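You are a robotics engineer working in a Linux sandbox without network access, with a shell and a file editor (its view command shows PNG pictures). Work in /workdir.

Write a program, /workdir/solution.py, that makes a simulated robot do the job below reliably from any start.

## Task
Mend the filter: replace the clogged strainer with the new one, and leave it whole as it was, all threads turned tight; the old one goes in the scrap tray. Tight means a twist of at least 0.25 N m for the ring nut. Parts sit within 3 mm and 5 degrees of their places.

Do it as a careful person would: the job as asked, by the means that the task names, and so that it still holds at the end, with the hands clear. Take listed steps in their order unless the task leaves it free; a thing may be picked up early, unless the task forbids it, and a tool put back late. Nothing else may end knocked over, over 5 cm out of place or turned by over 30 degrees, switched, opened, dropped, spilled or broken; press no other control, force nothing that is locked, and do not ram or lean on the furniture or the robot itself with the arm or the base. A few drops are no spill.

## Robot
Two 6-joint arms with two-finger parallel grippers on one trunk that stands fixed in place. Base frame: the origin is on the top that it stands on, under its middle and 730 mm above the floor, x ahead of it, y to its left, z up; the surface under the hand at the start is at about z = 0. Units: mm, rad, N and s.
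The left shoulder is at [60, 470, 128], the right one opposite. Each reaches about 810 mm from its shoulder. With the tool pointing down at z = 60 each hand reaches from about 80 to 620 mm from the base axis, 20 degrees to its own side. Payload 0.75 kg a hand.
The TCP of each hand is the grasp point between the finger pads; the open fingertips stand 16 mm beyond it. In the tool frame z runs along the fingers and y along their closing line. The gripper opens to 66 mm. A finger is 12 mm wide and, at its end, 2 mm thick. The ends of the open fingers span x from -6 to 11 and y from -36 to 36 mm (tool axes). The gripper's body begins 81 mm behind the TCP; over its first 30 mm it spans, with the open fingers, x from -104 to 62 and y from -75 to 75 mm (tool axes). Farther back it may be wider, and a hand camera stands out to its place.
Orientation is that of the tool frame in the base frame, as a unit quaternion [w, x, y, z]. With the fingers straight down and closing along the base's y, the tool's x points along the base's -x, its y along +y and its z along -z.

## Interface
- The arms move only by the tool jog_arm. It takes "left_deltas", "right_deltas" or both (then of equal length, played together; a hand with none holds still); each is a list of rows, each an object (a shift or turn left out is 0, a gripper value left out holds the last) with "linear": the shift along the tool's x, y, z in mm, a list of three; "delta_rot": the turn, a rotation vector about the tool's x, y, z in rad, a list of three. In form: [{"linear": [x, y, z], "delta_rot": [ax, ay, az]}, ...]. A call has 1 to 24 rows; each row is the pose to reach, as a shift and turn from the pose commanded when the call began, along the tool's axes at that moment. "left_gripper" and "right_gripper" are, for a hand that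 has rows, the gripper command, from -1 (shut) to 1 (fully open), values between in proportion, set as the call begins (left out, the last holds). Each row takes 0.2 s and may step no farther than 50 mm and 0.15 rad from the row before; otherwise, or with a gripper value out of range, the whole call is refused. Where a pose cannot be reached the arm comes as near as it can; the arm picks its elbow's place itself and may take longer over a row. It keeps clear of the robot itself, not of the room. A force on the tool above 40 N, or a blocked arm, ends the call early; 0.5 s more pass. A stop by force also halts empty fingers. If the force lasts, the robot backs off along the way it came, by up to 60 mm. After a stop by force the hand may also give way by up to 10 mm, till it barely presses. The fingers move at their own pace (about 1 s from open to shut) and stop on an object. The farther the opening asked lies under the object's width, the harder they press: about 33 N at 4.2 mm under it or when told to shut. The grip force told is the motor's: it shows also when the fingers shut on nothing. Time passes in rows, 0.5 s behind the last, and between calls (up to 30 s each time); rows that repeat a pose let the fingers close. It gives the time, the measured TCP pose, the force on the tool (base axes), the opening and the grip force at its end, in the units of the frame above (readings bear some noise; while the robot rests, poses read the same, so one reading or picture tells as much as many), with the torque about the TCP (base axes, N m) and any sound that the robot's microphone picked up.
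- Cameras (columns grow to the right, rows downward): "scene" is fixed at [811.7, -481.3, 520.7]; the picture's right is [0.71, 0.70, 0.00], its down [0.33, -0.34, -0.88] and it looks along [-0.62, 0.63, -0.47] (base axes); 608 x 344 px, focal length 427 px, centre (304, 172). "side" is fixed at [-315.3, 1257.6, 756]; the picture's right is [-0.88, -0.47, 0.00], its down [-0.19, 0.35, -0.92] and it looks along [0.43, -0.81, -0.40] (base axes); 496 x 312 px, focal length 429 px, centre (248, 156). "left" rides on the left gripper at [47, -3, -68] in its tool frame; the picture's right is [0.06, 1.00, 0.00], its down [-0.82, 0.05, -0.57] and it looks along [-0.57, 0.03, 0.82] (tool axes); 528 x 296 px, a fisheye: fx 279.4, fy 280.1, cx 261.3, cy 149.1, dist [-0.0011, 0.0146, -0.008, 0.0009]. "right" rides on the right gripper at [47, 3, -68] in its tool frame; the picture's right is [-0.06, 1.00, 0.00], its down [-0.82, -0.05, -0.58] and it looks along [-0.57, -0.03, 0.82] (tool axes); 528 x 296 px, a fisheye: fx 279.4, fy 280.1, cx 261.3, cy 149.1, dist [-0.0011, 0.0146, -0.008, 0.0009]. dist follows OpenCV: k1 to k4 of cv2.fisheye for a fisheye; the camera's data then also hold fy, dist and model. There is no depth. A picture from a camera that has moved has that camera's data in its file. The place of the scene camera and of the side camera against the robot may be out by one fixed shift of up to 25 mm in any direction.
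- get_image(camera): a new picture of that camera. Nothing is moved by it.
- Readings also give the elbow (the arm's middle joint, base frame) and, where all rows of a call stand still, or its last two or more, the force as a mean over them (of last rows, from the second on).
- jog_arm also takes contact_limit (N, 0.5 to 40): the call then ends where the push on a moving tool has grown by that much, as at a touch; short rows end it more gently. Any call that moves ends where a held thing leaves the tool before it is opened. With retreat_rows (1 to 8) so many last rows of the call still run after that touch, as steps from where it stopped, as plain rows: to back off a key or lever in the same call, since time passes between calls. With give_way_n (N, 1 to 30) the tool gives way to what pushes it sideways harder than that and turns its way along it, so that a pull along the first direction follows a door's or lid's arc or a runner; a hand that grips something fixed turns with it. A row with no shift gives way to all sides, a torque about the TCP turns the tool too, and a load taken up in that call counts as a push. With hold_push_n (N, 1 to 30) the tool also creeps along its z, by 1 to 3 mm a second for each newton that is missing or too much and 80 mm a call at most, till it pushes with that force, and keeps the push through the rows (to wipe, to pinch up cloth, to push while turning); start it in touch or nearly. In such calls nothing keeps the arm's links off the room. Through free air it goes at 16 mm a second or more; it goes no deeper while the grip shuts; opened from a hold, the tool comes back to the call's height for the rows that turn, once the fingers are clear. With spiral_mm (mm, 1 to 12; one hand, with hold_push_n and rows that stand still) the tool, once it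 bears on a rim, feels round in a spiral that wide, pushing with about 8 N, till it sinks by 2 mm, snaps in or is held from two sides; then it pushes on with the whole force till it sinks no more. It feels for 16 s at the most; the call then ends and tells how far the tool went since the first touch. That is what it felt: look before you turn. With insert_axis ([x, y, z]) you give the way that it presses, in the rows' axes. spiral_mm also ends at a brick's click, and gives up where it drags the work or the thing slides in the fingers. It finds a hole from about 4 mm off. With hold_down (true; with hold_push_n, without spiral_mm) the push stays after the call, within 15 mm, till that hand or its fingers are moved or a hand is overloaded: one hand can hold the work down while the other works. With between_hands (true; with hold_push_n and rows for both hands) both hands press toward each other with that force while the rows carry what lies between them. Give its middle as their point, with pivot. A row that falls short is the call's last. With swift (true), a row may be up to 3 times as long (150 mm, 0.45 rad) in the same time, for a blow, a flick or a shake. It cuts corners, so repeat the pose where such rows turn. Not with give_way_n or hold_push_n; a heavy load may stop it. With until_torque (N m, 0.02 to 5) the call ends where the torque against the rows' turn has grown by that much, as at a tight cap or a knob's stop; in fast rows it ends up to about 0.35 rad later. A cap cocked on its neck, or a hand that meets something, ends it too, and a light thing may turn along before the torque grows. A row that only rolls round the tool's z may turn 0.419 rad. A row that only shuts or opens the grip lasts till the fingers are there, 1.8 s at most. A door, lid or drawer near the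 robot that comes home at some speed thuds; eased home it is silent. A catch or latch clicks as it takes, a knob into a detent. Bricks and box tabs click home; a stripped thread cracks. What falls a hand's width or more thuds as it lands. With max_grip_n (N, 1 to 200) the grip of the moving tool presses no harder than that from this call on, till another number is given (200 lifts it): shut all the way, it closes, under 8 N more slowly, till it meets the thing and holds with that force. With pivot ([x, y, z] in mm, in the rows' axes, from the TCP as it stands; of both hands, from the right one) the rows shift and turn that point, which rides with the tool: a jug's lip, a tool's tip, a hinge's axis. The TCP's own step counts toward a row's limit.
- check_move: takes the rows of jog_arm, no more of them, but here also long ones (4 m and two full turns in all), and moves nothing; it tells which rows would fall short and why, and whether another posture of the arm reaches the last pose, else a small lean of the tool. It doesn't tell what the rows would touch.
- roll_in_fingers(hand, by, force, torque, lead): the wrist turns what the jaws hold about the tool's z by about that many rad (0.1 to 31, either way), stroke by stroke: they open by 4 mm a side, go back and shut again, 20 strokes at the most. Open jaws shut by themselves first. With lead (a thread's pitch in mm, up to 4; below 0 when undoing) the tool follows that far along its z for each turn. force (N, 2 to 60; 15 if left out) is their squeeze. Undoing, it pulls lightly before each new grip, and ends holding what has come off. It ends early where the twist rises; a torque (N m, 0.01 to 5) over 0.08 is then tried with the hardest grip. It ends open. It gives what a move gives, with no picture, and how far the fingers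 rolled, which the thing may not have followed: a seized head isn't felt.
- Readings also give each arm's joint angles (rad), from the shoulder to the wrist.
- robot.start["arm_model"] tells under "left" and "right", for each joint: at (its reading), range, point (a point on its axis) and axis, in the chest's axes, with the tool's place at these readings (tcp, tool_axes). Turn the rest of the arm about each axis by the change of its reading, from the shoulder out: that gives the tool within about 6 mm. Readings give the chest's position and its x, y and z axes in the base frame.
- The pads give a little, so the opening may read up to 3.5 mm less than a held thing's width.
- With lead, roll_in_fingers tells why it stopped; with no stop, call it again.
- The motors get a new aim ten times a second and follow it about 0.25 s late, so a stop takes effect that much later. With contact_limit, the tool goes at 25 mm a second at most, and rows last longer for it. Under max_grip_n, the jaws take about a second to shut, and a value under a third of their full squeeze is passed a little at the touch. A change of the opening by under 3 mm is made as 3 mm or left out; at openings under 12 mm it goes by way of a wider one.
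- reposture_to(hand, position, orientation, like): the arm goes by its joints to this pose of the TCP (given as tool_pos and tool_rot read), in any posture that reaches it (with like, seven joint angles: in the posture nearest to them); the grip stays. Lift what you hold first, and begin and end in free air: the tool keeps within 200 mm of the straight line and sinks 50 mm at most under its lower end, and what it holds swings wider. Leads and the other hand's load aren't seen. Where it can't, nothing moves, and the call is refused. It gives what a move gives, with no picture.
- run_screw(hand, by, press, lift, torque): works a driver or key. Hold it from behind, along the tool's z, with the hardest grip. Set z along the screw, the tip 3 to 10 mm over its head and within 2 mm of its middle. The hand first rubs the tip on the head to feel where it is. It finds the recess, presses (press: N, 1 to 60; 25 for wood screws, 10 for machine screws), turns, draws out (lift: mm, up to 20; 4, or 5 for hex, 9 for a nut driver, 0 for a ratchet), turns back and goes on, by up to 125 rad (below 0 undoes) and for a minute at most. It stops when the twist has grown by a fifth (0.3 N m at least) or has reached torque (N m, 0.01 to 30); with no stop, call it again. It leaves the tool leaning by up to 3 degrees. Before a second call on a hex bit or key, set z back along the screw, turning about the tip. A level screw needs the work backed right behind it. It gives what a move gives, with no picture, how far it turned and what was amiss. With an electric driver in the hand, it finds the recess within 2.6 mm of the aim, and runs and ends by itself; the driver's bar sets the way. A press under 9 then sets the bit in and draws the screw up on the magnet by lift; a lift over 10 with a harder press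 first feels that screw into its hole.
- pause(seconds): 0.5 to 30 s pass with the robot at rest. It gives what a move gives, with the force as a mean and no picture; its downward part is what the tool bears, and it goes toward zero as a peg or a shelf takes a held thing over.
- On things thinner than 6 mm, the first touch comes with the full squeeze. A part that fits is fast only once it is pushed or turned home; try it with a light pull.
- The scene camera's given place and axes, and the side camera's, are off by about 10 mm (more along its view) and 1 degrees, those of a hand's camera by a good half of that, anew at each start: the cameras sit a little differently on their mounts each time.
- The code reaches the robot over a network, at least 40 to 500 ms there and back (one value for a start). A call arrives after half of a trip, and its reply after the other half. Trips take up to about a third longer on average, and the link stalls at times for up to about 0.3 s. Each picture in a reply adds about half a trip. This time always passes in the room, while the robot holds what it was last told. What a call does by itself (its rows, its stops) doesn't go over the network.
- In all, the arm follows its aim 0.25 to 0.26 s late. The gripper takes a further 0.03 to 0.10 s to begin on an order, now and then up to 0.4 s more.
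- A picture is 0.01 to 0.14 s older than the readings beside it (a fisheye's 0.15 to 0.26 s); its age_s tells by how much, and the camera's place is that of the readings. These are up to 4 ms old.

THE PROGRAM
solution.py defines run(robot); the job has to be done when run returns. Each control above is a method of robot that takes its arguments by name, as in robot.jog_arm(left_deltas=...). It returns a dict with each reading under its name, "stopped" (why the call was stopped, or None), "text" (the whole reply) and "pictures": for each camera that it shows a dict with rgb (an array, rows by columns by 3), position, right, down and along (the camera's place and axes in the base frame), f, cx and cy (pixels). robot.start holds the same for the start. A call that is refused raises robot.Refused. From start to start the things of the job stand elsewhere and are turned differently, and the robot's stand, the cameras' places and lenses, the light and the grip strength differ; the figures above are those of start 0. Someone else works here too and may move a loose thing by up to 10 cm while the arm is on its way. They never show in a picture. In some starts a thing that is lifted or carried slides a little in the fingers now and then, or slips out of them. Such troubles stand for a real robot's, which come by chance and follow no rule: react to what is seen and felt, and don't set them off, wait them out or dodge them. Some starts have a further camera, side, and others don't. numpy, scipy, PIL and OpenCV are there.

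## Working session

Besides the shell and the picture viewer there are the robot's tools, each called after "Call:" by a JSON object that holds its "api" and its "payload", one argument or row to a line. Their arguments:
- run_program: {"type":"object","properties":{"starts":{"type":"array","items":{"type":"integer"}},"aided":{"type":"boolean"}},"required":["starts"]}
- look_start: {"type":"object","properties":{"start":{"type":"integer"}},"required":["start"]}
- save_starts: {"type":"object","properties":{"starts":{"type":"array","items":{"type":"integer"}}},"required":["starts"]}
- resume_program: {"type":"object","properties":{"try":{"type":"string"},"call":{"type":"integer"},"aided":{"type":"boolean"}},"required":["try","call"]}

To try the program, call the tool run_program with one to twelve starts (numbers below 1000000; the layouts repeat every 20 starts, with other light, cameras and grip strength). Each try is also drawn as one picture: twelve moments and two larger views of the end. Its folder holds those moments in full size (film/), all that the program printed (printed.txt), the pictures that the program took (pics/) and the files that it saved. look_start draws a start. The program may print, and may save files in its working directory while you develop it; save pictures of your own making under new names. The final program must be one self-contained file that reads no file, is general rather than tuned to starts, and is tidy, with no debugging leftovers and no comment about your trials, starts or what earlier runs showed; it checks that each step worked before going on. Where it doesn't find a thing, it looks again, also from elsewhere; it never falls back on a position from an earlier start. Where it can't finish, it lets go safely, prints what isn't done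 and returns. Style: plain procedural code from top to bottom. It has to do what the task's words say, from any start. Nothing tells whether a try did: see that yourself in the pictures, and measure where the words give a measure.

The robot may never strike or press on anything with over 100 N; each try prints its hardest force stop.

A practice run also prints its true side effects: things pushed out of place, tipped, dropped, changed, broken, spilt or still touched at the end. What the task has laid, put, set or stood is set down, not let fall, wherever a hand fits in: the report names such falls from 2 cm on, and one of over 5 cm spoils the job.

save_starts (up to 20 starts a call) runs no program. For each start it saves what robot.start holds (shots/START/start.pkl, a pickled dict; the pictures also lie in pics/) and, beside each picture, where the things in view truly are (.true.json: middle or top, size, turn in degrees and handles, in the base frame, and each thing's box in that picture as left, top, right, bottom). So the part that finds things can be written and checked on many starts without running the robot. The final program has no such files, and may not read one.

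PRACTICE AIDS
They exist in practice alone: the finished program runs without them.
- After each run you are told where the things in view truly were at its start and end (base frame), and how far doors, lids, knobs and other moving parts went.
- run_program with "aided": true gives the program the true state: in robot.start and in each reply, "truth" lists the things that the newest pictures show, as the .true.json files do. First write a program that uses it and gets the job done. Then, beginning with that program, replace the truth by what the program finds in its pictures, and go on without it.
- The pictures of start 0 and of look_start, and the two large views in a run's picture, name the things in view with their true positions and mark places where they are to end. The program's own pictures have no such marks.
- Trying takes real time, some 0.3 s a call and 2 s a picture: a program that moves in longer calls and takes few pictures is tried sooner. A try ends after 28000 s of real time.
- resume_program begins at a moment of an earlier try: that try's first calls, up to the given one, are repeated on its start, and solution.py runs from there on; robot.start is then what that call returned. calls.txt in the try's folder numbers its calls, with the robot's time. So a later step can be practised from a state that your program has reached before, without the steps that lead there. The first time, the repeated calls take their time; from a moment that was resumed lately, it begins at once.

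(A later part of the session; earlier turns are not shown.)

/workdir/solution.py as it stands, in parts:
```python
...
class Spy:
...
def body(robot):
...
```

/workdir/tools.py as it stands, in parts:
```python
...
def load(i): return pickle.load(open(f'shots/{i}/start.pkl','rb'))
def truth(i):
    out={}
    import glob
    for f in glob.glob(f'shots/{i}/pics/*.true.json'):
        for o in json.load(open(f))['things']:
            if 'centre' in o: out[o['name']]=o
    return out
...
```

```bash
cd /workdir && cat src/dev.py x1.py show.py tools.py
```

```text
# ---------------------------------------------------------------- DEV
import pickle, os, traceback
np.set_printoptions(suppress=True,linewidth=200,precision=1,floatmode='fixed')
DEV=dict(views=[],calls=[],truth=None,n=0,last=None)
class Spy:
    def __init__(s,r): s.r=r; s.start=r.start; s.Refused=r.Refused; DEV['truth']=r.start.get('truth')
    def __getattr__(s,k):
        def f(**kw):
            out=getattr(s.r,k)(**kw); DEV['n']+=1
            if out.get('truth'): DEV['truth']=out['truth']
            if 'clock' in out: DEV['last']=out
            DEV['calls'].append((k,{a:b for a,b in kw.items() if 'deltas' not in a},{a:b for a,b in out.items() if a not in('pictures','text')}))
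            extra=[l for l in out['text'].split('\n') if not l.startswith(('left','right','clock','chest','taken'))]
            if extra or out.get('stopped'): print('   #%d'%DEV['n'],k,'>>',extra,out.get('stopped'))
            return out
        return f
def T(name):
    for o in DEV['truth'] or []:
        if o['name']==name and 'centre' in o: return o
def tr(*names): return ' '.join('%s%s y%d t%d'%(n.split()[-1][:3],[int(v) for v in T(n)['centre']],T(n)['yaw'],T(n)['tilt']) for n in names if T(n))
_look=look
def look(arm,job,view=None):
    before=tool_pose(arm); v=_look(arm,job,view)
    DEV['views'].append(dict(view={k:x for k,x in v.items() if k!='planes'},arm=pickle.loads(pickle.dumps({k:x for k,x in arm.items() if k!='robot'})),job=dict(job),n=DEV['n'],truth=DEV['truth']))
    d=difference(tool_pose(arm),before)
    print('look',len(DEV['views'])-1,'#%d'%DEV['n'],arm['name'][0],v['placed'],'at',tool_pose(arm)[0],'corr',d[:3],np.degrees(d[3:]))
    return v
def checkpoint(name,**state):
    st={k:({a:b for a,b in v.items() if a!='robot'} if isinstance(v,dict) else v) for k,v in state.items()}
    pickle.dump(st,open('ck_%s.pkl'%name,'wb')); print('checkpoint',name,'call',DEV['n'])
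def restore(robot,path):
    st=pickle.load(open(path,'rb'))
    for v in st.values():
        if isinstance(v,dict) and 'calibration' in v: v['robot']=robot
    return st
def dev_run(robot,body):
    try: body(Spy(robot))
    except Exception: traceback.print_exc(); print(traceback.format_exc())
    pickle.dump(dict(views=DEV['views'],calls=DEV['calls']),open('log.pkl','wb'))
def body(robot):
    F=np.array(T('ring nut')['centre'])*[1,1,0]
    arms={n:new_arm(robot,n) for n in('left','right')}
    job=dict(board=upright(0,0,0),head=upright(0,0,0),leaflet=upright(0,0,0),tray=upright(40,-215,12),nut=upright(0,0,57),bowl=upright(0,0,67),new=upright(*(np.array(T('strainer')['centre'])-F-[0,0,28])))
    for a in arms.values(): a['base']=upright(*-F)
    arm,other=(arms['left'],arms['right']) if F[1]>0 else (arms['right'],arms['left'])
    p=np.array([250,400*np.sign(SHOULDERS[other['name']][1]),260])-F; move(other,(p,hand_rot(heading_to(other,p))))
    hd=heading_to(arm,np.zeros(3)); u=turn_z(hd)[:,0]
    def go(r,z,lean=0,roll=0,**k):
        g=(u*r+z*UP,hand_rot(hd,np.radians(lean))@turn_z(np.radians(roll))); n=DEV['n']; move(arm,g,**k); d=difference(tool_pose(arm),g)
        print('go',r,z,'calls',DEV['n']-n,'miss',d[:3]@turn_z(hd),np.degrees(d[3:]),'band',arm['band'].T*1000,flush=True)
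    go(-110,240); v=snap(arm); print(calibrate_mount(arm,v),arm['calibration'][MOUNT][:3]); look(arm,job,v)
    set_fingers(arm,30); go(-90,190,5,40); v=snap(arm); print(calibrate_mount(arm,v),arm['calibration'][MOUNT][:3]); look(arm,job,v)
    set_fingers(arm,66); go(-80,150,0,-40); v=snap(arm); print(calibrate_mount(arm,v),arm['calibration'][MOUNT][:3]); look(arm,job,v)
    go(-60,120,0,within=.5); look(arm,job)
    go(-30,110,0,within=.5); look(arm,job)
    go(0,110,0,within=.5); look(arm,job)
    go(0,88,0,within=.5); look(arm,job)
    go(0,75,0,within=.5); look(arm,job)
    robot.get_image(camera='scene')
    checkpoint('nut',arm=arm,other=other,job=job,F=F)
    go(0,75,0,-150,within=.5); look(arm,job)
    go(0,75,0,150,within=.5); look(arm,job)
def run(robot): dev_run(robot,body)
import sys,pickle,numpy as np,cv2
from core import *
import tools
def overlay(e,z=1.0,bodies=None,extra=None):
    v=e['view']; arm=e['arm']; im=cv2.resize((255*(v['rgb']/255.)**.8).astype(np.uint8),None,fx=z,fy=z,interpolation=cv2.INTER_CUBIC)
    job=dict(e['job'],**(extra or {}))
    S=scene_solids(job)+hand_solids(arm,v['camera'])
    for s in S:
        if s['stuff'] in('table','paper','finger') or (bodies is not None and s['body'] not in bodies): continue
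        front=s['faces'][:,:3]@v['camera'][0]+s['faces'][:,3]>0
        for a,b,_,_ in s['edges'][front[s['edges'][:,2]]!=front[s['edges'][:,3]]]:
            A,B=s['corners'][a],s['corners'][b]; n=max(1,int(norm(A-B)/2)); P=A+(B-A)*((np.arange(n)+.5)/n)[:,None]
            _,d=first_hit(v['camera'][0],unit(P-v['camera'][0]),S); P=P[d>norm(P-v['camera'][0])-1]
            for u in project(v,P):
                u=np.round(u*z+(z-1)/2).astype(int)
                if 0<=u[0]<im.shape[1] and 0<=u[1]<im.shape[0]: im[u[1],u[0]]=(0,255,0)
    return im
if __name__=='__main__':
    L=pickle.load(open(f'runs/{sys.argv[1]}/log.pkl','rb'))['views']; ks=eval(sys.argv[2]); z=float(sys.argv[3]) if len(sys.argv)>3 else 1.2
    bodies=eval(sys.argv[4]) if len(sys.argv)>4 else None
    tools.save('v/a.png',tools.grid([tools.label(overlay(L[k],z,bodies),k) for k in ks],int(1920/528/z)))
import pickle, json, numpy as np, cv2
def load(i): return pickle.load(open(f'shots/{i}/start.pkl','rb'))
def truth(i):
    out={}
    import glob
    for f in glob.glob(f'shots/{i}/pics/*.true.json'):
        for o in json.load(open(f))['things']:
            if 'centre' in o: out[o['name']]=o
    return out
def save(name,rgb): cv2.imwrite(name,cv2.cvtColor(np.ascontiguousarray(rgb),cv2.COLOR_RGB2BGR))
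def read(name): return cv2.cvtColor(cv2.imread(name),cv2.COLOR_BGR2RGB)
def grid(ims,cols,size=None):
    if size: ims=[cv2.resize(i,size,interpolation=cv2.INTER_CUBIC) for i in ims]
    h=max(i.shape[0] for i in ims); w=max(i.shape[1] for i in ims)
    rows=(len(ims)+cols-1)//cols
    G=np.zeros((rows*h,cols*w,3),np.uint8)
    for k,i in enumerate(ims):
        G[k//cols*h:k//cols*h+i.shape[0],k%cols*w:k%cols*w+i.shape[1]]=i
    return G
def project(pic,P,pose=None):
    """world points -> pixels. pose=(position,Rcam) overrides the given one"""
    if pose is None: pose=(pic['position'],np.stack([pic['right'],pic['down'],pic['along']],1))
    c=(np.asarray(P,float)-pose[0])@pose[1]
    if pic.get('model')=='fisheye':
        r=np.hypot(c[...,0],c[...,1])+1e-9; t=np.arctan2(r,c[...,2]); k=pic['dist']; t2=t*t
        s=t*(1+t2*(k[0]+t2*(k[1]+t2*(k[2]+t2*k[3]))))/r
        return np.stack([pic['f']*s*c[...,0]+pic['cx'],pic['fy']*s*c[...,1]+pic['cy']],-1)
    return np.stack([pic['f']*c[...,0]/c[...,2]+pic['cx'],pic['f']*c[...,1]/c[...,2]+pic['cy']],-1)
def rays(pic,uv):
    uv=np.asarray(uv,float)
    x=(uv[...,0]-pic['cx'])/pic['f']; y=(uv[...,1]-pic['cy'])/pic.get('fy',pic['f'])
    if pic.get('model')=='fisheye':
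        td=np.hypot(x,y)+1e-12; t=td.copy(); k=pic['dist']
        for _ in range(8):
            t2=t*t; t=td/(1+t2*(k[0]+t2*(k[1]+t2*(k[2]+t2*k[3]))))
        return np.stack([np.sin(t)*x/td,np.sin(t)*y/td,np.cos(t)],-1)
    d=np.stack([x,y,np.ones_like(x)],-1); return d/np.linalg.norm(d,axis=-1,keepdims=True)
def circ(c,r,z,n=60):
    a=np.linspace(0,2*np.pi,n); return np.stack([c[0]+r*np.cos(a),c[1]+r*np.sin(a),np.full(n,z)],1)
def rect(c,sx,sy,z,n=20):
    k=np.array([[-1,-1],[1,-1],[1,1],[-1,1],[-1,-1]])*[sx/2,sy/2]+c[:2]
    P=np.concatenate([np.linspace(k[i],k[i+1],n) for i in range(4)])
    return np.c_[P,np.full(len(P),z)]
def draw(im,uv,col=(0,255,0),s=1):
    cv2.polylines(im,[np.round((np.clip(uv,-5000,5000)*s+(s-1)/2)*16).astype(np.int32)],False,col,1,cv2.LINE_AA,4)
def label(im,t): cv2.putText(im,str(t),(4,16),0,0.55,(255,0,255),2); return im
```

View /workdir/start0/pics/000_scene.png

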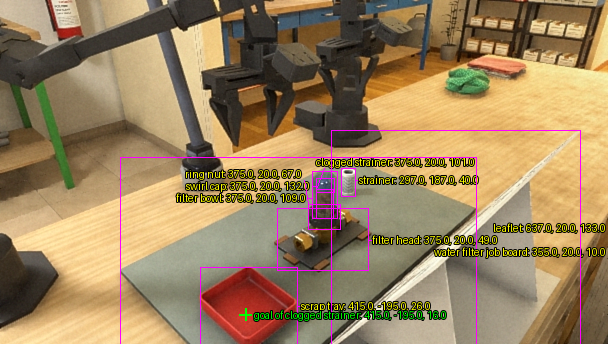

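View /workdir/v/a.png

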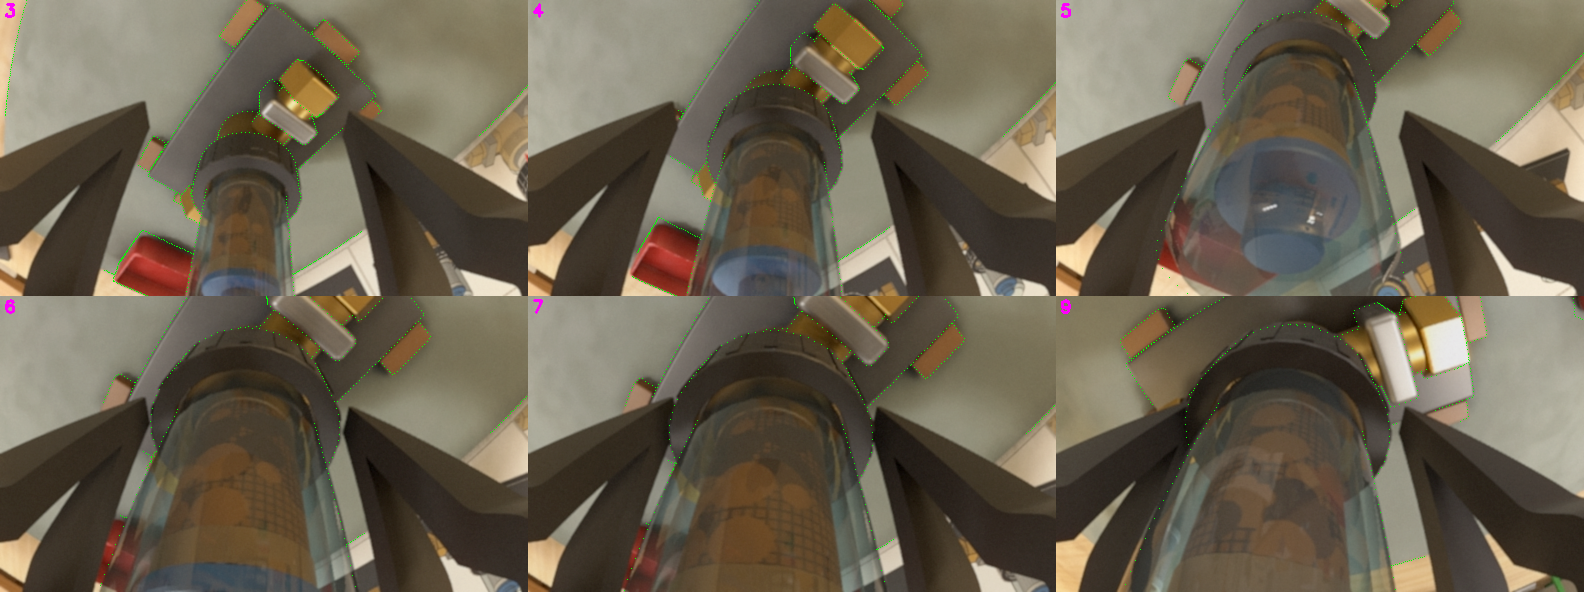

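```bash
cd /workdir && cat runs/005_start0/printed.txt; ls runs/005_start0 runs/004_start1; cat runs/005_start0/calls.txt | head -80
```

```text
go -110 240 calls 1 miss [ 2.7 -0.5 -1.2] [-0.1 -0.1 -0.4] band [[ 1.2 -5.3  5.7  0.0  1.1 -4.4]
 [ 2.9  7.8  6.1  3.0  4.7  3.9]]
True [0.4 5.2 6.1]
look 0 #4 l True at [-60.8  85.2 239.3] corr [ 1.1 -2.4  0.4] [ 0.5 -2.7  2.4]
go -90 190 calls 1 miss [-1.9  0.6 -2.3] [0.5 0.5 0.3] band [[-0.7 -5.3  3.0  1.5 -3.6 -1.4]
 [ 2.6  7.8  4.6  2.9  4.9  4.0]]
True [0.4 5.3 6.1]
look 1 #8 l True at [-52.9  76.1 187.7] corr [-0.2 -0.3  0.0] [0.1 0.2 0.1]
go -80 150 calls 1 miss [ 0.3 -1.3  1.5] [-0.3 -0.2  0.0] band [[ 1.5 -1.8  2.3  1.5 -1.2  0.8]
 [ 2.3  7.9  4.8  2.9  4.9  3.3]]
True [0.5 5.4 6.1]
look 2 #12 l True at [-46.8  64.8 151.2] corr [-0.0  0.3 -0.3] [-0.0 -0.1  0.0]
go -60 120 calls 2 miss [ 0.2 -0.2 -0.2] [ 0.0  0.0 -0.0] band [[-0.1 -2.2  2.6  2.3 -2.9  0.7]
 [ 2.1  7.9  4.8  2.9  4.9  3.3]]
look 3 #16 l True at [-34.1  48.9 120.0] corr [ 0.3 -0.1  0.2] [-0.0  0.1 -0.2]
go -30 110 calls 6 miss [ 1.1  0.2 -1.9] [-0.2 -0.1 -0.1] band [[-0.1 -4.2 -5.1  1.9 -1.4 -3.0]
 [ 2.1 12.7  6.7  2.9  4.7  2.3]]
look 4 #24 l True at [-16.0  22.8 108.2] corr [ 0.5 -1.0  0.1] [-0.1 -0.1  0.0]
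go 0 110 calls 6 miss [3.5 1.2 2.2] [-0.5 -0.7 -0.3] band [[  0.5 -20.4  20.5  -0.5  -9.6   3.3]
 [  2.1  15.2   7.4   1.6   6.1   3.1]]
look 5 #32 l True at [  3.2  -1.2 111.2] corr [ 0.2  0.9 -1.0] [0.2 0.0 0.0]
go 0 88 calls 6 miss [ 0.2  0.3 -2.4] [-0.2 -0.2  0.1] band [[  0.6 -19.2   5.5  -3.1  -5.3   0.8]
 [  2.1  15.2   5.0   1.6   2.0   2.4]]
look 6 #40 l True at [ 0.2  0.0 85.2] corr [-0.2  0.1 -0.3] [-0.0  0.1  0.0]
go 0 75 calls 6 miss [0.8 0.4 2.9] [-0.1 -0.3  0.2] band [[ 0.6 -6.3 18.4 -1.4 -8.7 -3.2]
 [ 2.1 16.4  4.4  1.8  2.5  2.4]]
look 7 #48 l True at [ 0.7 -0.4 78.0] corr [0.0 0.0 0.1] [0.1 0.1 0.0]
checkpoint nut call 49
go 0 75 calls 7 miss [0.4 3.3 3.0] [ 0.0 -0.3  0.4] band [[ 0.6  6.7  9.1 -4.2 -4.3 -3.7]
 [ 2.1 16.7  4.2  2.0  2.2  2.4]]
look 8 #58 l True at [ 2.4  2.3 78.6] corr [-0.6  0.8  0.5] [0.1 0.3 0.1]
go 0 75 calls 9 miss [ 0.7 -4.5  3.4] [-0.2  0.2 -0.8] band [[ 8.2 24.2 24.2 -2.8 -8.8 32.1]
 [ 1.9 16.9  4.3  1.9  3.0  4.7]]
look 9 #69 l True at [-3.7 -2.5 78.2] corr [-0.4  0.7 -0.1] [ 0.2 -0.0 -0.4]
runs/004_start1:
calls.txt
film
film.png
log.pkl
pics
printed.txt
solution.py

runs/005_start0:
calls.txt
ck_nut.pkl
film
film.png
log.pkl
pics
printed.txt
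solution.py
1 4.8 s jog_arm
2 8.4 s jog_arm
3 9.2 s jog_arm
4 9.3 s get_image
5 12.7 s jog_arm
6 15.7 s jog_arm
7 16.5 s jog_arm
8 16.6 s get_image
9 18.7 s jog_arm
10 23.8 s jog_arm
11 24.6 s jog_arm
12 24.7 s get_image
13 27.8 s jog_arm
14 28.8 s jog_arm
15 29.6 s jog_arm
16 29.7 s get_image
17 31.1 s jog_arm
18 32.1 s jog_arm
19 33.1 s jog_arm
20 34.1 s jog_arm
21 35.1 s jog_arm
22 36.1 s jog_arm
23 36.9 s jog_arm
24 37.0 s get_image
25 38.3 s jog_arm
26 39.3 s jog_arm
27 40.3 s jog_arm
28 41.3 s jog_arm
29 42.4 s jog_arm
30 43.4 s jog_arm
31 44.1 s jog_arm
32 44.2 s get_image
33 45.6 s jog_arm
34 46.6 s jog_arm
35 47.6 s jog_arm
36 48.6 s jog_arm
37 49.6 s jog_arm
38 50.6 s jog_arm
39 51.4 s jog_arm
40 51.5 s get_image
41 52.7 s jog_arm
42 53.7 s jog_arm
43 54.6 s jog_arm
44 55.6 s jog_arm
45 56.6 s jog_arm
46 57.7 s jog_arm
47 58.5 s jog_arm
48 58.5 s get_image
49 58.8 s get_image
50 64.3 s jog_arm
51 68.1 s jog_arm
52 69.1 s jog_arm
53 70.1 s jog_arm
54 71.1 s jog_arm
55 72.1 s jog_arm
56 73.1 s jog_arm
57 74.0 s jog_arm
58 74.1 s get_image
59 79.6 s jog_arm
60 85.0 s jog_arm
61 90.4 s jog_arm
62 92.2 s jog_arm
63 93.3 s jog_arm
64 94.3 s jog_arm
65 95.3 s jog_arm
66 96.3 s jog_arm
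67 97.3 s jog_arm
68 98.3 s jog_arm
69 98.4 s get_image
```

```bash
cd /workdir && cat > t8.py <<'EOF'
import pickle,sys,json,glob,numpy as np,os
L=pickle.load(open('runs/005_start0/log.pkl','rb'))
calls=L['calls']; views=L['views']
import importlib.util
spec=importlib.util.spec_from_file_location('s','runs/005_start0/solution.py'); s=importlib.util.module_from_spec(spec); spec.loader.exec_module(s)
import tools
st=tools.load(0); st['truth']=list(tools.truth(0).values())
class R:
    start=st; Refused=Exception; k=0; v=0
    def jog_arm(self,**kw):
        c=calls[self.k]; self.k+=1; assert c[0]=='jog_arm'; return dict(c[2],text='')
    def get_image(self,camera):
        c=calls[self.k]; self.k+=1; assert c[0]=='get_image'
        if camera=='scene': return dict(text='')
        v=views[self.v]['view']; self.v+=1
        return dict(c[2],text='',pictures={camera:v})
r=R(); _send=s.send
def send(arm,commands,opening=None,**o):
    q0=arm['q'].copy(); c0=q0+arm['slack']
    out=_send(arm,commands,opening,**o)
    print('%2d n=%2d'%(r.k,len(commands)),'dcmd',((commands[-1]-c0)*1000).round(1),'dq',((arm['q']-q0)*1000).round(1),'slack',(arm['slack']*1000).round(1),calls[r.k-1][2]['left_wrist_force'])
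    return out
s.send=send
np.set_printoptions(formatter={'float':lambda x:'%6.1f'%x})
s.body(s.Spy(r))
EOF
python3 t8.py 2>&1 | grep -v "^ \[" | cut -c1-220
```

```text
   #1 jog_arm >> [''] None
 1 n=21 dcmd [-574.2 -942.8 1099.1   -0.7 -168.9 -923.4] dq [-584.1 -945.3 1099.9    8.5 -175.9 -926.7] slack [   9.9    2.5   -0.8   -9.3    6.9    3.3] [-2.4, 3.6, -2.2]
   #2 jog_arm >> [''] None
 2 n=15 dcmd [ -73.5   87.3  -33.2   -0.1  -70.0  890.5] dq [ -72.0   85.2  -33.2    0.8  -66.5  891.6] slack [  -1.5    2.1    0.1   -0.9   -3.5   -1.1] [-6.6, 8.6, -6.1]
go -110 240 calls 1 miss [   2.7   -0.5   -1.2] [  -0.1   -0.1   -0.4] band [[   1.2   -5.3    5.7    0.0    1.1   -4.4]
   #3 jog_arm >> [''] None
 3 n= 1 dcmd [   2.7   -7.4    5.6    0.9    4.6   -3.3] dq [   0.0    0.1   -0.4    0.0    0.4    0.0] slack [   1.2   -5.3    6.1   -0.0    0.8   -4.4] [1.7, -2.6, 0.7]
   #4 get_image >> [''] None
True [   0.4    5.2    6.1]
look 0 #4 l True at [ -60.8   85.2  239.3] corr [   1.1   -2.4    0.4] [   0.5   -2.7    2.4]
   #5 jog_arm >> [''] None
 5 n= 7 dcmd [   0.0    0.1   -0.4    0.0    0.4    0.0] dq [  -1.3    0.8   -0.8    3.6    1.9   -0.9] slack [   2.5   -6.0    6.4   -3.6   -0.8   -3.6] [1.1, -1.8, 0.8]
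   #6 jog_arm >> [''] None
 6 n=12 dcmd [  25.2    2.8  180.0  -51.2 -240.5  753.2] dq [  26.0   -3.8  179.0  -53.6 -232.0  746.6] slack [   1.7    0.7    7.4   -1.2   -9.3    3.1] [2.7, -3.5, 3.2]
go -90 190 calls 1 miss [  -1.9    0.6   -2.3] [   0.5    0.5    0.3] band [[  -0.7   -5.3    3.0    1.5   -3.6   -1.4]
   #7 jog_arm >> [''] None
 7 n= 1 dcmd [  -2.3   -5.9   -4.4    2.8    5.6   -4.5] dq [  -0.4   -0.2    0.1    1.7    4.3   -0.6] slack [  -0.3   -5.1    3.0   -0.1   -7.9   -0.8] [-2.0, 3.3, -3.0]
   #8 get_image >> [''] None
True [   0.4    5.3    6.1]
look 1 #8 l True at [ -52.9   76.1  187.7] corr [  -0.2   -0.3    0.0] [   0.1    0.2    0.1]
   #9 jog_arm >> [''] None
 9 n= 7 dcmd [  -0.4   -0.2    0.1    1.7    4.3   -0.6] dq [   0.3   -0.2    0.3    2.1    0.1   -2.6] slack [  -1.0   -5.0    2.8   -0.5   -3.7    1.2] [6.0, -6.6, 3.3]
   #10 jog_arm >> [''] None
10 n=22 dcmd [  -4.6  112.8  -40.4    0.0   -7.5 -1394.4] dq [  -5.0  101.3  -35.1   -0.2   -5.6 -1390.9] slack [  -0.5    6.4   -2.6   -0.3   -5.6   -2.3] [-3.8, 6.1, -0.8]
go -80 150 calls 1 miss [   0.3   -1.3    1.5] [  -0.3   -0.2    0.0] band [[   1.5   -1.8    2.3    1.5   -1.2    0.8]
   #11 jog_arm >> [''] None
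11 n= 1 dcmd [   2.0   -8.2    4.9    1.8    4.5    3.1] dq [  -1.0    0.3   -0.5    2.8    0.2    0.6] slack [   2.5   -2.0    2.8   -1.3   -1.4    0.1] [1.9, -3.7, 1.2]
   #12 get_image >> [''] None
True [   0.5    5.4    6.1]
look 2 #12 l True at [ -46.8   64.8  151.2] corr [  -0.0    0.3   -0.3] [  -0.0   -0.1    0.0]
   #13 jog_arm >> [''] None
13 n=12 dcmd [   4.8  103.2  -54.1   -3.1  -43.2  704.7] dq [   5.7   95.6  -49.1   -3.8  -36.6  700.9] slack [   1.6    5.6   -2.2   -0.6   -8.0    4.0] [-7.1, 7.7, -0.2]
   #14 jog_arm >> [''] None
14 n= 2 dcmd [  -6.2   -0.6    0.3    0.8   -2.0   -0.1] dq [  -2.5    0.4   -0.7    0.8   -1.6    0.1] slack [  -2.1    4.6   -1.2   -0.6   -8.4    3.8] [-6.5, 8.5, -0.5]
go -60 120 calls 2 miss [   0.2   -0.2   -0.2] [   0.0    0.0   -0.0] band [[  -0.1   -2.2    2.6    2.3   -2.9    0.7]
   #15 jog_arm >> [''] None
15 n= 1 dcmd [   2.0   -6.9    3.8    2.9    5.5   -3.1] dq [   0.1   -0.8    1.3    0.0   -0.5    1.8] slack [  -0.2   -1.4    1.2    2.2   -2.4   -1.1] [-3.6, 4.7, -1.3]
   #16 get_image >> [''] None
look 3 #16 l True at [ -34.1   48.9  120.0] corr [   0.3   -0.1    0.2] [  -0.0    0.1   -0.2]
   #17 jog_arm >> [''] None
17 n= 3 dcmd [  -3.1  129.4 -177.5    3.9   55.1   -6.3] dq [  -0.1  118.1 -160.1    0.2   41.9   -2.0] slack [  -3.2    9.9  -16.3    6.0   10.8   -5.4] [-9.3, 12.7, -3.2]
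   #18 jog_arm >> [''] None
18 n= 2 dcmd [  -1.0    4.2  -14.0    0.8    8.8   -2.8] dq [  -0.8    3.9  -15.5    0.9    9.8   -1.4] slack [  -3.4   10.2  -14.7    5.8    9.9   -6.8] [-9.2, 13.5, -3.5]
   #19 jog_arm >> [''] None
19 n= 2 dcmd [  -0.2    0.3   12.6   -0.1  -16.1   -1.4] dq [   0.5    3.1    0.3   -0.9   -1.6    0.7] slack [  -4.1    7.3   -2.4    6.6   -4.6   -8.9] [-4.4, 5.9, 1.4]
   #20 jog_arm >> [''] None
20 n= 2 dcmd [  -0.7  -16.5    1.2    0.7    0.6   -2.1] dq [  -1.1    0.9   -0.9    4.4   -0.2  -10.4] slack [  -3.8  -10.0   -0.3    3.0   -3.8   -0.6] [3.2, -4.0, 1.4]
   #21 jog_arm >> [''] None
21 n= 2 dcmd [   0.3   -3.7    2.2   -7.2   14.6   14.0] dq [  -0.8    1.1   -2.6   -3.2   13.6   15.3] slack [  -2.7  -14.8    4.5   -1.1   -2.7   -1.9] [1.5, -2.1, -2.7]
   #22 jog_arm >> [''] None
22 n= 2 dcmd [   5.8   -4.8    4.8   -0.5  -22.3   -9.1] dq [   1.8   -2.3    6.9   -1.3  -20.7   -4.7] slack [   1.3  -17.2    2.4   -0.2   -4.3   -6.3] [-0.5, -0.5, -3.3]
go -30 110 calls 6 miss [   1.1    0.2   -1.9] [  -0.2   -0.1   -0.1] band [[  -0.1   -4.2   -5.1    1.9   -1.4   -3.0]
   #23 jog_arm >> [''] None
23 n= 1 dcmd [  -1.4   13.1   -7.5    2.1    2.9    3.3] dq [  -0.0    1.1   -2.2    0.9   -0.7   -0.1] slack [  -0.1   -5.2   -2.9    1.0   -0.8   -2.9] [-3.8, 4.2, -2.2]
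   #24 get_image >> [''] None
look 4 #24 l True at [ -16.0   22.8  108.2] corr [   0.5   -1.0    0.1] [  -0.1   -0.1    0.0]
   #25 jog_arm >> [''] None
25 n= 3 dcmd [  -0.2  153.5 -264.5    0.2  125.2   -3.9] dq [  -0.9  143.5 -260.7    3.9  123.3   -3.5] slack [   0.6    4.8   -6.7   -2.6    1.1   -3.3] [-11.4, 15.7, -4.3]
   #26 jog_arm >> [''] None
26 n= 2 dcmd [   0.7  -26.9   15.9   -3.6  -10.7    6.0] dq [  -0.3    2.6   -9.7   -1.8    6.2   -0.7] slack [   1.7  -24.7   18.9   -4.4  -15.8    3.4] [9.8, -14.1, 3.0]
   #27 jog_arm >> [''] None
27 n= 2 dcmd [   1.3   -6.3   14.7   -1.8   -8.4    2.7] dq [   0.2    1.0   10.2    0.1   -6.7    0.6] slack [   2.9  -32.0   23.4   -6.3  -17.4    5.5] [10.5, -13.7, 1.5]
   #28 jog_arm >> [''] None
28 n= 2 dcmd [   0.9   -7.3    4.5   -1.9   -1.7    2.1] dq [  -0.3   -2.0    2.0    0.9   -1.8   -0.3] slack [   4.1  -37.2   25.9   -9.1  -17.3    7.9] [10.5, -15.1, -0.3]
   #29 jog_arm >> [''] None
29 n= 2 dcmd [   1.2   -5.3    2.5   -2.8    0.2    2.4] dq [   2.7   -6.9    3.7  -10.7    2.7    2.3] slack [   2.7  -35.5   24.7   -1.2  -19.8    8.0] [11.0, -17.8, 1.1]
   #30 jog_arm >> [''] None
30 n= 2 dcmd [  -5.7   34.8  -22.7   13.8   -2.5    0.1] dq [  -0.8    5.7  -15.9   12.2   -6.1    5.7] slack [  -2.3   -6.5   17.8    0.4  -16.2    2.4] [-7.4, 11.5, -2.0]
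go 0 110 calls 6 miss [   3.5    1.2    2.2] [  -0.5   -0.7   -0.3] band [[   0.5  -20.4   20.5   -0.5   -9.6    3.3]
   #31 jog_arm >> [''] None
31 n= 1 dcmd [   2.8  -14.0    2.7   -0.9    6.6    0.9] dq [   0.4   -1.1    4.3    1.0   -0.6    0.5] slack [   0.1  -19.3   16.2   -1.4   -9.1    2.8] [0.5, -1.7, -0.6]
   #32 get_image >> [''] None
look 5 #32 l True at [   3.2   -1.2  111.2] corr [   0.2    0.9   -1.0] [   0.2    0.0    0.0]
   #33 jog_arm >> [''] None
33 n= 3 dcmd [  -3.3   13.5   90.1   -5.9  -73.1   -8.8] dq [  -0.3   -3.7   96.2   -4.2  -74.6   -5.7] slack [  -2.8   -2.1   10.1   -3.2   -7.6   -0.3] [4.2, -4.5, 3.4]
   #34 jog_arm >> [''] None
34 n= 2 dcmd [  -1.2    3.2  -22.7   -1.0   16.8   -0.5] dq [  -2.7    2.0  -18.0   -0.0   15.9   -3.4] slack [  -1.4   -0.9    5.5   -4.2   -6.7    2.5] [-10.9, 15.7, -3.1]
   #35 jog_arm >> [''] None
35 n= 2 dcmd [   5.5    1.2    0.3   -1.0  -14.3    6.5] dq [   0.6    4.0   -3.8   -2.1  -14.3    8.2] slack [   3.6   -3.8    9.5   -3.1   -6.7    0.8] [5.7, -7.9, 3.5]
   #36 jog_arm >> [''] None
36 n= 2 dcmd [   0.9  -33.8   11.1    4.8   11.2   -8.8] dq [   0.7   -3.3    1.3    3.0   14.3   -4.3] slack [   3.7  -34.3   19.3   -1.3   -9.8   -3.6] [10.9, -14.4, -2.2]
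   #37 jog_arm >> [''] None
37 n= 2 dcmd [   0.2    0.4    2.7   -4.2  -10.1   -1.0] dq [   0.1   -0.7   -0.5   -0.0    1.0   -4.4] slack [   3.8  -33.2   22.4   -5.5  -20.9   -0.2] [2.3, -2.8, -3.6]
   #38 jog_arm >> [''] None
38 n= 2 dcmd [   0.0   30.3    3.1   -1.9   -8.8    6.8] dq [   0.6   -2.1   17.3   -2.0  -24.9    1.5] slack [   3.3   -0.8    8.3   -5.3   -4.8    5.0] [3.7, -5.3, 3.4]
go 0 88 calls 6 miss [   0.2    0.3   -2.4] [  -0.2   -0.2    0.1] band [[   0.6  -19.2    5.5   -3.1   -5.3    0.8]
   #39 jog_arm >> [''] None
39 n= 1 dcmd [  -2.6  -18.4   -2.9    2.2   -0.5   -4.3] dq [   0.8    0.7   -1.2   -2.7    1.5    0.9] slack [  -0.2  -19.9    6.6   -0.4   -6.8   -0.2] [1.7, -2.0, -2.8]
   #40 get_image >> [''] None
look 6 #40 l True at [   0.2    0.0   85.2] corr [  -0.2    0.1   -0.3] [  -0.0    0.1    0.0]
   #41 jog_arm >> [''] None
41 n= 2 dcmd [  -2.4   24.1   23.0    2.7  -23.7    4.6] dq [  -0.7    0.5   23.2    1.6  -27.1    4.8] slack [  -1.9    3.7    6.5    0.6   -3.4   -0.4] [4.7, -5.1, 7.9]
   #42 jog_arm >> [''] None
42 n= 2 dcmd [  -0.5    7.8  -11.9    1.0    6.0   -6.5] dq [  -0.2    6.7  -12.3    0.1   10.0   -0.5] slack [  -2.2    4.8    6.9    1.5   -7.4   -6.4] [-11.1, 14.1, 1.1]
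   #43 jog_arm >> [''] None
43 n= 2 dcmd [  -0.3    1.1   12.5    0.9   -7.0   -3.1] dq [  -0.1    1.1   -1.7    0.0    0.5   -2.8] slack [  -2.4    4.7   21.1    2.4  -14.8   -6.7] [4.0, -5.6, 10.8]
   #44 jog_arm >> [''] None
44 n= 2 dcmd [  -0.2   -0.0   10.0    0.9   -6.6   -0.3] dq [   0.1   -8.5   15.3   -0.4  -20.2   -1.0] slack [  -2.8   13.2   15.8    3.6   -1.2   -6.1] [8.0, -11.9, 14.1]
   #45 jog_arm >> [''] None
45 n= 2 dcmd [  -0.4    8.5  -15.0    1.3   14.5    0.7] dq [  -0.7    8.5  -14.9    3.9   21.5   -3.4] slack [  -2.4   13.2   15.8    1.0   -8.2   -1.9] [-8.6, 12.2, 7.0]
   #46 jog_arm >> [''] None
46 n= 2 dcmd [   0.4    0.0   12.4   -6.9   -7.9    5.2] dq [  -0.3   -1.1    2.0    0.9   -2.7   -0.3] slack [  -1.8   14.3   26.2   -6.7  -13.5    3.5] [6.7, -8.9, 16.1]
go 0 75 calls 6 miss [   0.8    0.4    2.9] [  -0.1   -0.3    0.2] band [[   0.6   -6.3   18.4   -1.4   -8.7   -3.2]
   #47 jog_arm >> [''] None
47 n= 1 dcmd [   2.4  -20.7   -7.7    5.4    4.8   -6.8] dq [   0.3    1.1   -2.3   -0.9    3.0    0.3] slack [   0.4   -7.4   20.7   -0.5  -11.7   -3.5] [0.6, -1.6, 2.3]
   #48 get_image >> [''] None
look 7 #48 l True at [   0.7   -0.4   78.0] corr [   0.0    0.0    0.1] [   0.1    0.1    0.0]
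   #49 get_image >> [''] None
checkpoint nut call 49
   #50 jog_arm >> [''] None
50 n=24 dcmd [   0.2   -0.3    9.5   -4.6   -5.8 -1772.4] dq [  -4.4   -6.9   12.4   -5.3   -9.2 -1758.9] slack [   5.0   -0.8   17.8    0.1   -8.3  -17.0] [9.0, -12.2, 9.7]
   #51 jog_arm >> [''] None
51 n=16 dcmd [   0.1   -0.1    3.5   -0.9   -2.7 -843.5] dq [  11.3   -5.7   10.3    0.9   -6.4 -854.4] slack [  -6.1    4.8   11.0   -1.7   -4.7   -6.1] [6.8, -6.6, 10.1]
   #52 jog_arm >> [''] None
52 n= 2 dcmd [  -6.5   17.5  -18.6    4.8   10.9   -0.5] dq [  -0.6    5.8  -10.6    1.3    9.1    0.3] slack [ -12.0   16.4    2.9    1.9   -2.8   -6.9] [-10.3, 15.9, 5.2]
   #53 jog_arm >> [''] None
53 n= 2 dcmd [  -5.8    6.4   -1.3    0.2   -5.7   -0.8] dq [   0.0    2.5   -4.6    0.0    2.1   -0.1] slack [ -17.8   20.3    6.2    2.1  -10.7   -7.6] [-8.8, 13.9, 9.7]
   #54 jog_arm >> [''] None
54 n= 2 dcmd [  -5.9    3.9   10.3    0.2   -4.2   -0.7] dq [  -1.5   -0.5    1.1    6.3   -1.6   -3.3] slack [ -22.2   24.7   15.4   -3.9  -13.2   -5.0] [-2.6, 8.3, 13.9]
   #55 jog_arm >> [''] None
55 n= 2 dcmd [  -4.4    4.4    2.2   -6.0   -2.6    6.3] dq [   0.4    2.5   -4.6   -2.3    3.7    0.5] slack [ -26.9   26.6   22.2   -7.7  -19.4    0.9] [-8.5, 17.1, 14.8]
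   #56 jog_arm >> [''] None
56 n= 2 dcmd [  -4.7    1.9    6.8   -3.7   -6.2    2.2] dq [  -0.1    0.4   -0.7   -0.0    0.3   -0.1] slack [ -31.6   28.1   29.7  -11.4  -26.0    3.2] [0.6, 6.0, 21.1]
go 0 75 calls 7 miss [   0.4    3.3    3.0] [   0.0   -0.3    0.4] band [[   0.6    6.7    9.1   -4.2   -4.3   -3.7]
   #57 jog_arm >> [''] None
57 n= 1 dcmd [  32.2  -21.4  -20.6    7.2   21.7   -6.8] dq [   0.9    1.4   -3.1   -2.7    5.3   -0.5] slack [  -0.2    5.3   12.2   -1.5   -9.6   -3.1] [1.7, -1.5, 8.2]
   #58 get_image >> [''] None
look 8 #58 l True at [   2.4    2.3   78.6] corr [  -0.6    0.8    0.5] [   0.1    0.3    0.1]
   #59 jog_arm >> [''] None
59 n=24 dcmd [  -2.4    0.5    2.8   -0.2   -2.6 1160.4] dq [  11.2    3.6   -6.3    1.5   -0.4 1141.5] slack [ -13.9    2.2   21.4   -3.3  -11.9   15.7] [4.4, -2.2, 7.0]
   #60 jog_arm >> [''] None
60 n=24 dcmd [  -2.6   19.1    3.7   -0.5   -5.6 2450.7] dq [ -33.5    0.4   -0.3   -5.7   -4.0 2442.1] slack [  17.0   20.9   25.3    1.9  -13.4   24.3] [0.8, -6.5, 18.1]
   #61 jog_arm >> [''] None
61 n=24 dcmd [  -1.7    0.7    2.3   -5.0   -3.5 1574.9] dq [   7.3   -3.6    6.2    2.7   -2.2 1561.4] slack [   8.0   25.2   21.4   -5.8  -14.7   37.8] [-1.4, 1.2, 17.5]
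   #62 jog_arm >> [''] None
62 n= 6 dcmd [  -0.1    0.0    0.1   -0.0   -0.1   54.3] dq [   1.3    1.0   -1.8   -1.2    0.8   58.6] slack [   6.7   24.2   23.3   -4.6  -15.7   33.5] [-1.8, 0.4, 18.0]
   #63 jog_arm >> [''] None
63 n= 2 dcmd [  11.5    0.8   10.1    5.2   -6.1   34.8] dq [   0.8   -1.8    3.9   -0.1   -4.3   27.7] slack [  17.3   26.9   29.5    0.7  -17.4   40.6] [3.0, -8.4, 21.6]
   #64 jog_arm >> [''] None
64 n= 2 dcmd [   7.3    2.6    6.1    1.6   -1.7    7.1] dq [  -0.0   -6.3   11.9    0.9  -12.5   10.5] slack [  24.6   35.8   23.7    1.5   -6.7   37.2] [-0.2, -4.7, 22.8]
   #65 jog_arm >> [''] None
65 n= 2 dcmd [   7.3    9.0  -13.5    0.8   10.9  -13.2] dq [   0.6    1.1   -2.3   -1.3    2.8    2.5] slack [  31.4   43.7   12.5    3.6    1.4   21.5] [-11.2, 8.5, 17.8]
   #66 jog_arm >> [''] None
66 n= 2 dcmd [   6.7    7.8   -3.4    2.1    7.9   -5.9] dq [  -0.9    8.3  -15.9    1.0   18.9    0.3] slack [  39.0   43.2   25.0    4.7   -9.5   15.2] [-14.4, 10.4, 19.3]
   #67 jog_arm >> [''] None
67 n= 2 dcmd [   7.6   -0.5   16.0    1.1  -13.2   -6.3] dq [   0.9    0.7   -0.9   -2.9    0.5    1.6] slack [  45.7   42.0   42.0    8.6  -23.2    7.3] [-8.0, 0.9, 26.3]
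go 0 75 calls 9 miss [   0.7   -4.5    3.4] [  -0.2    0.2   -0.8] band [[   8.2   24.2   24.2   -2.8   -8.8   32.1]
   #68 jog_arm >> [''] None
68 n= 1 dcmd [ -37.5  -17.8  -17.7  -11.4   14.4   24.8] dq [   0.0   -1.0    1.2    0.1    0.0    8.3] slack [   8.1   25.2   23.1   -2.9   -8.8   23.9] [-3.5, 2.5, 16.2]
   #69 get_image >> [''] None
look 9 #69 l True at [  -3.7   -2.5   78.2] corr [  -0.4    0.7   -0.1] [   0.2   -0.0   -0.4]
```

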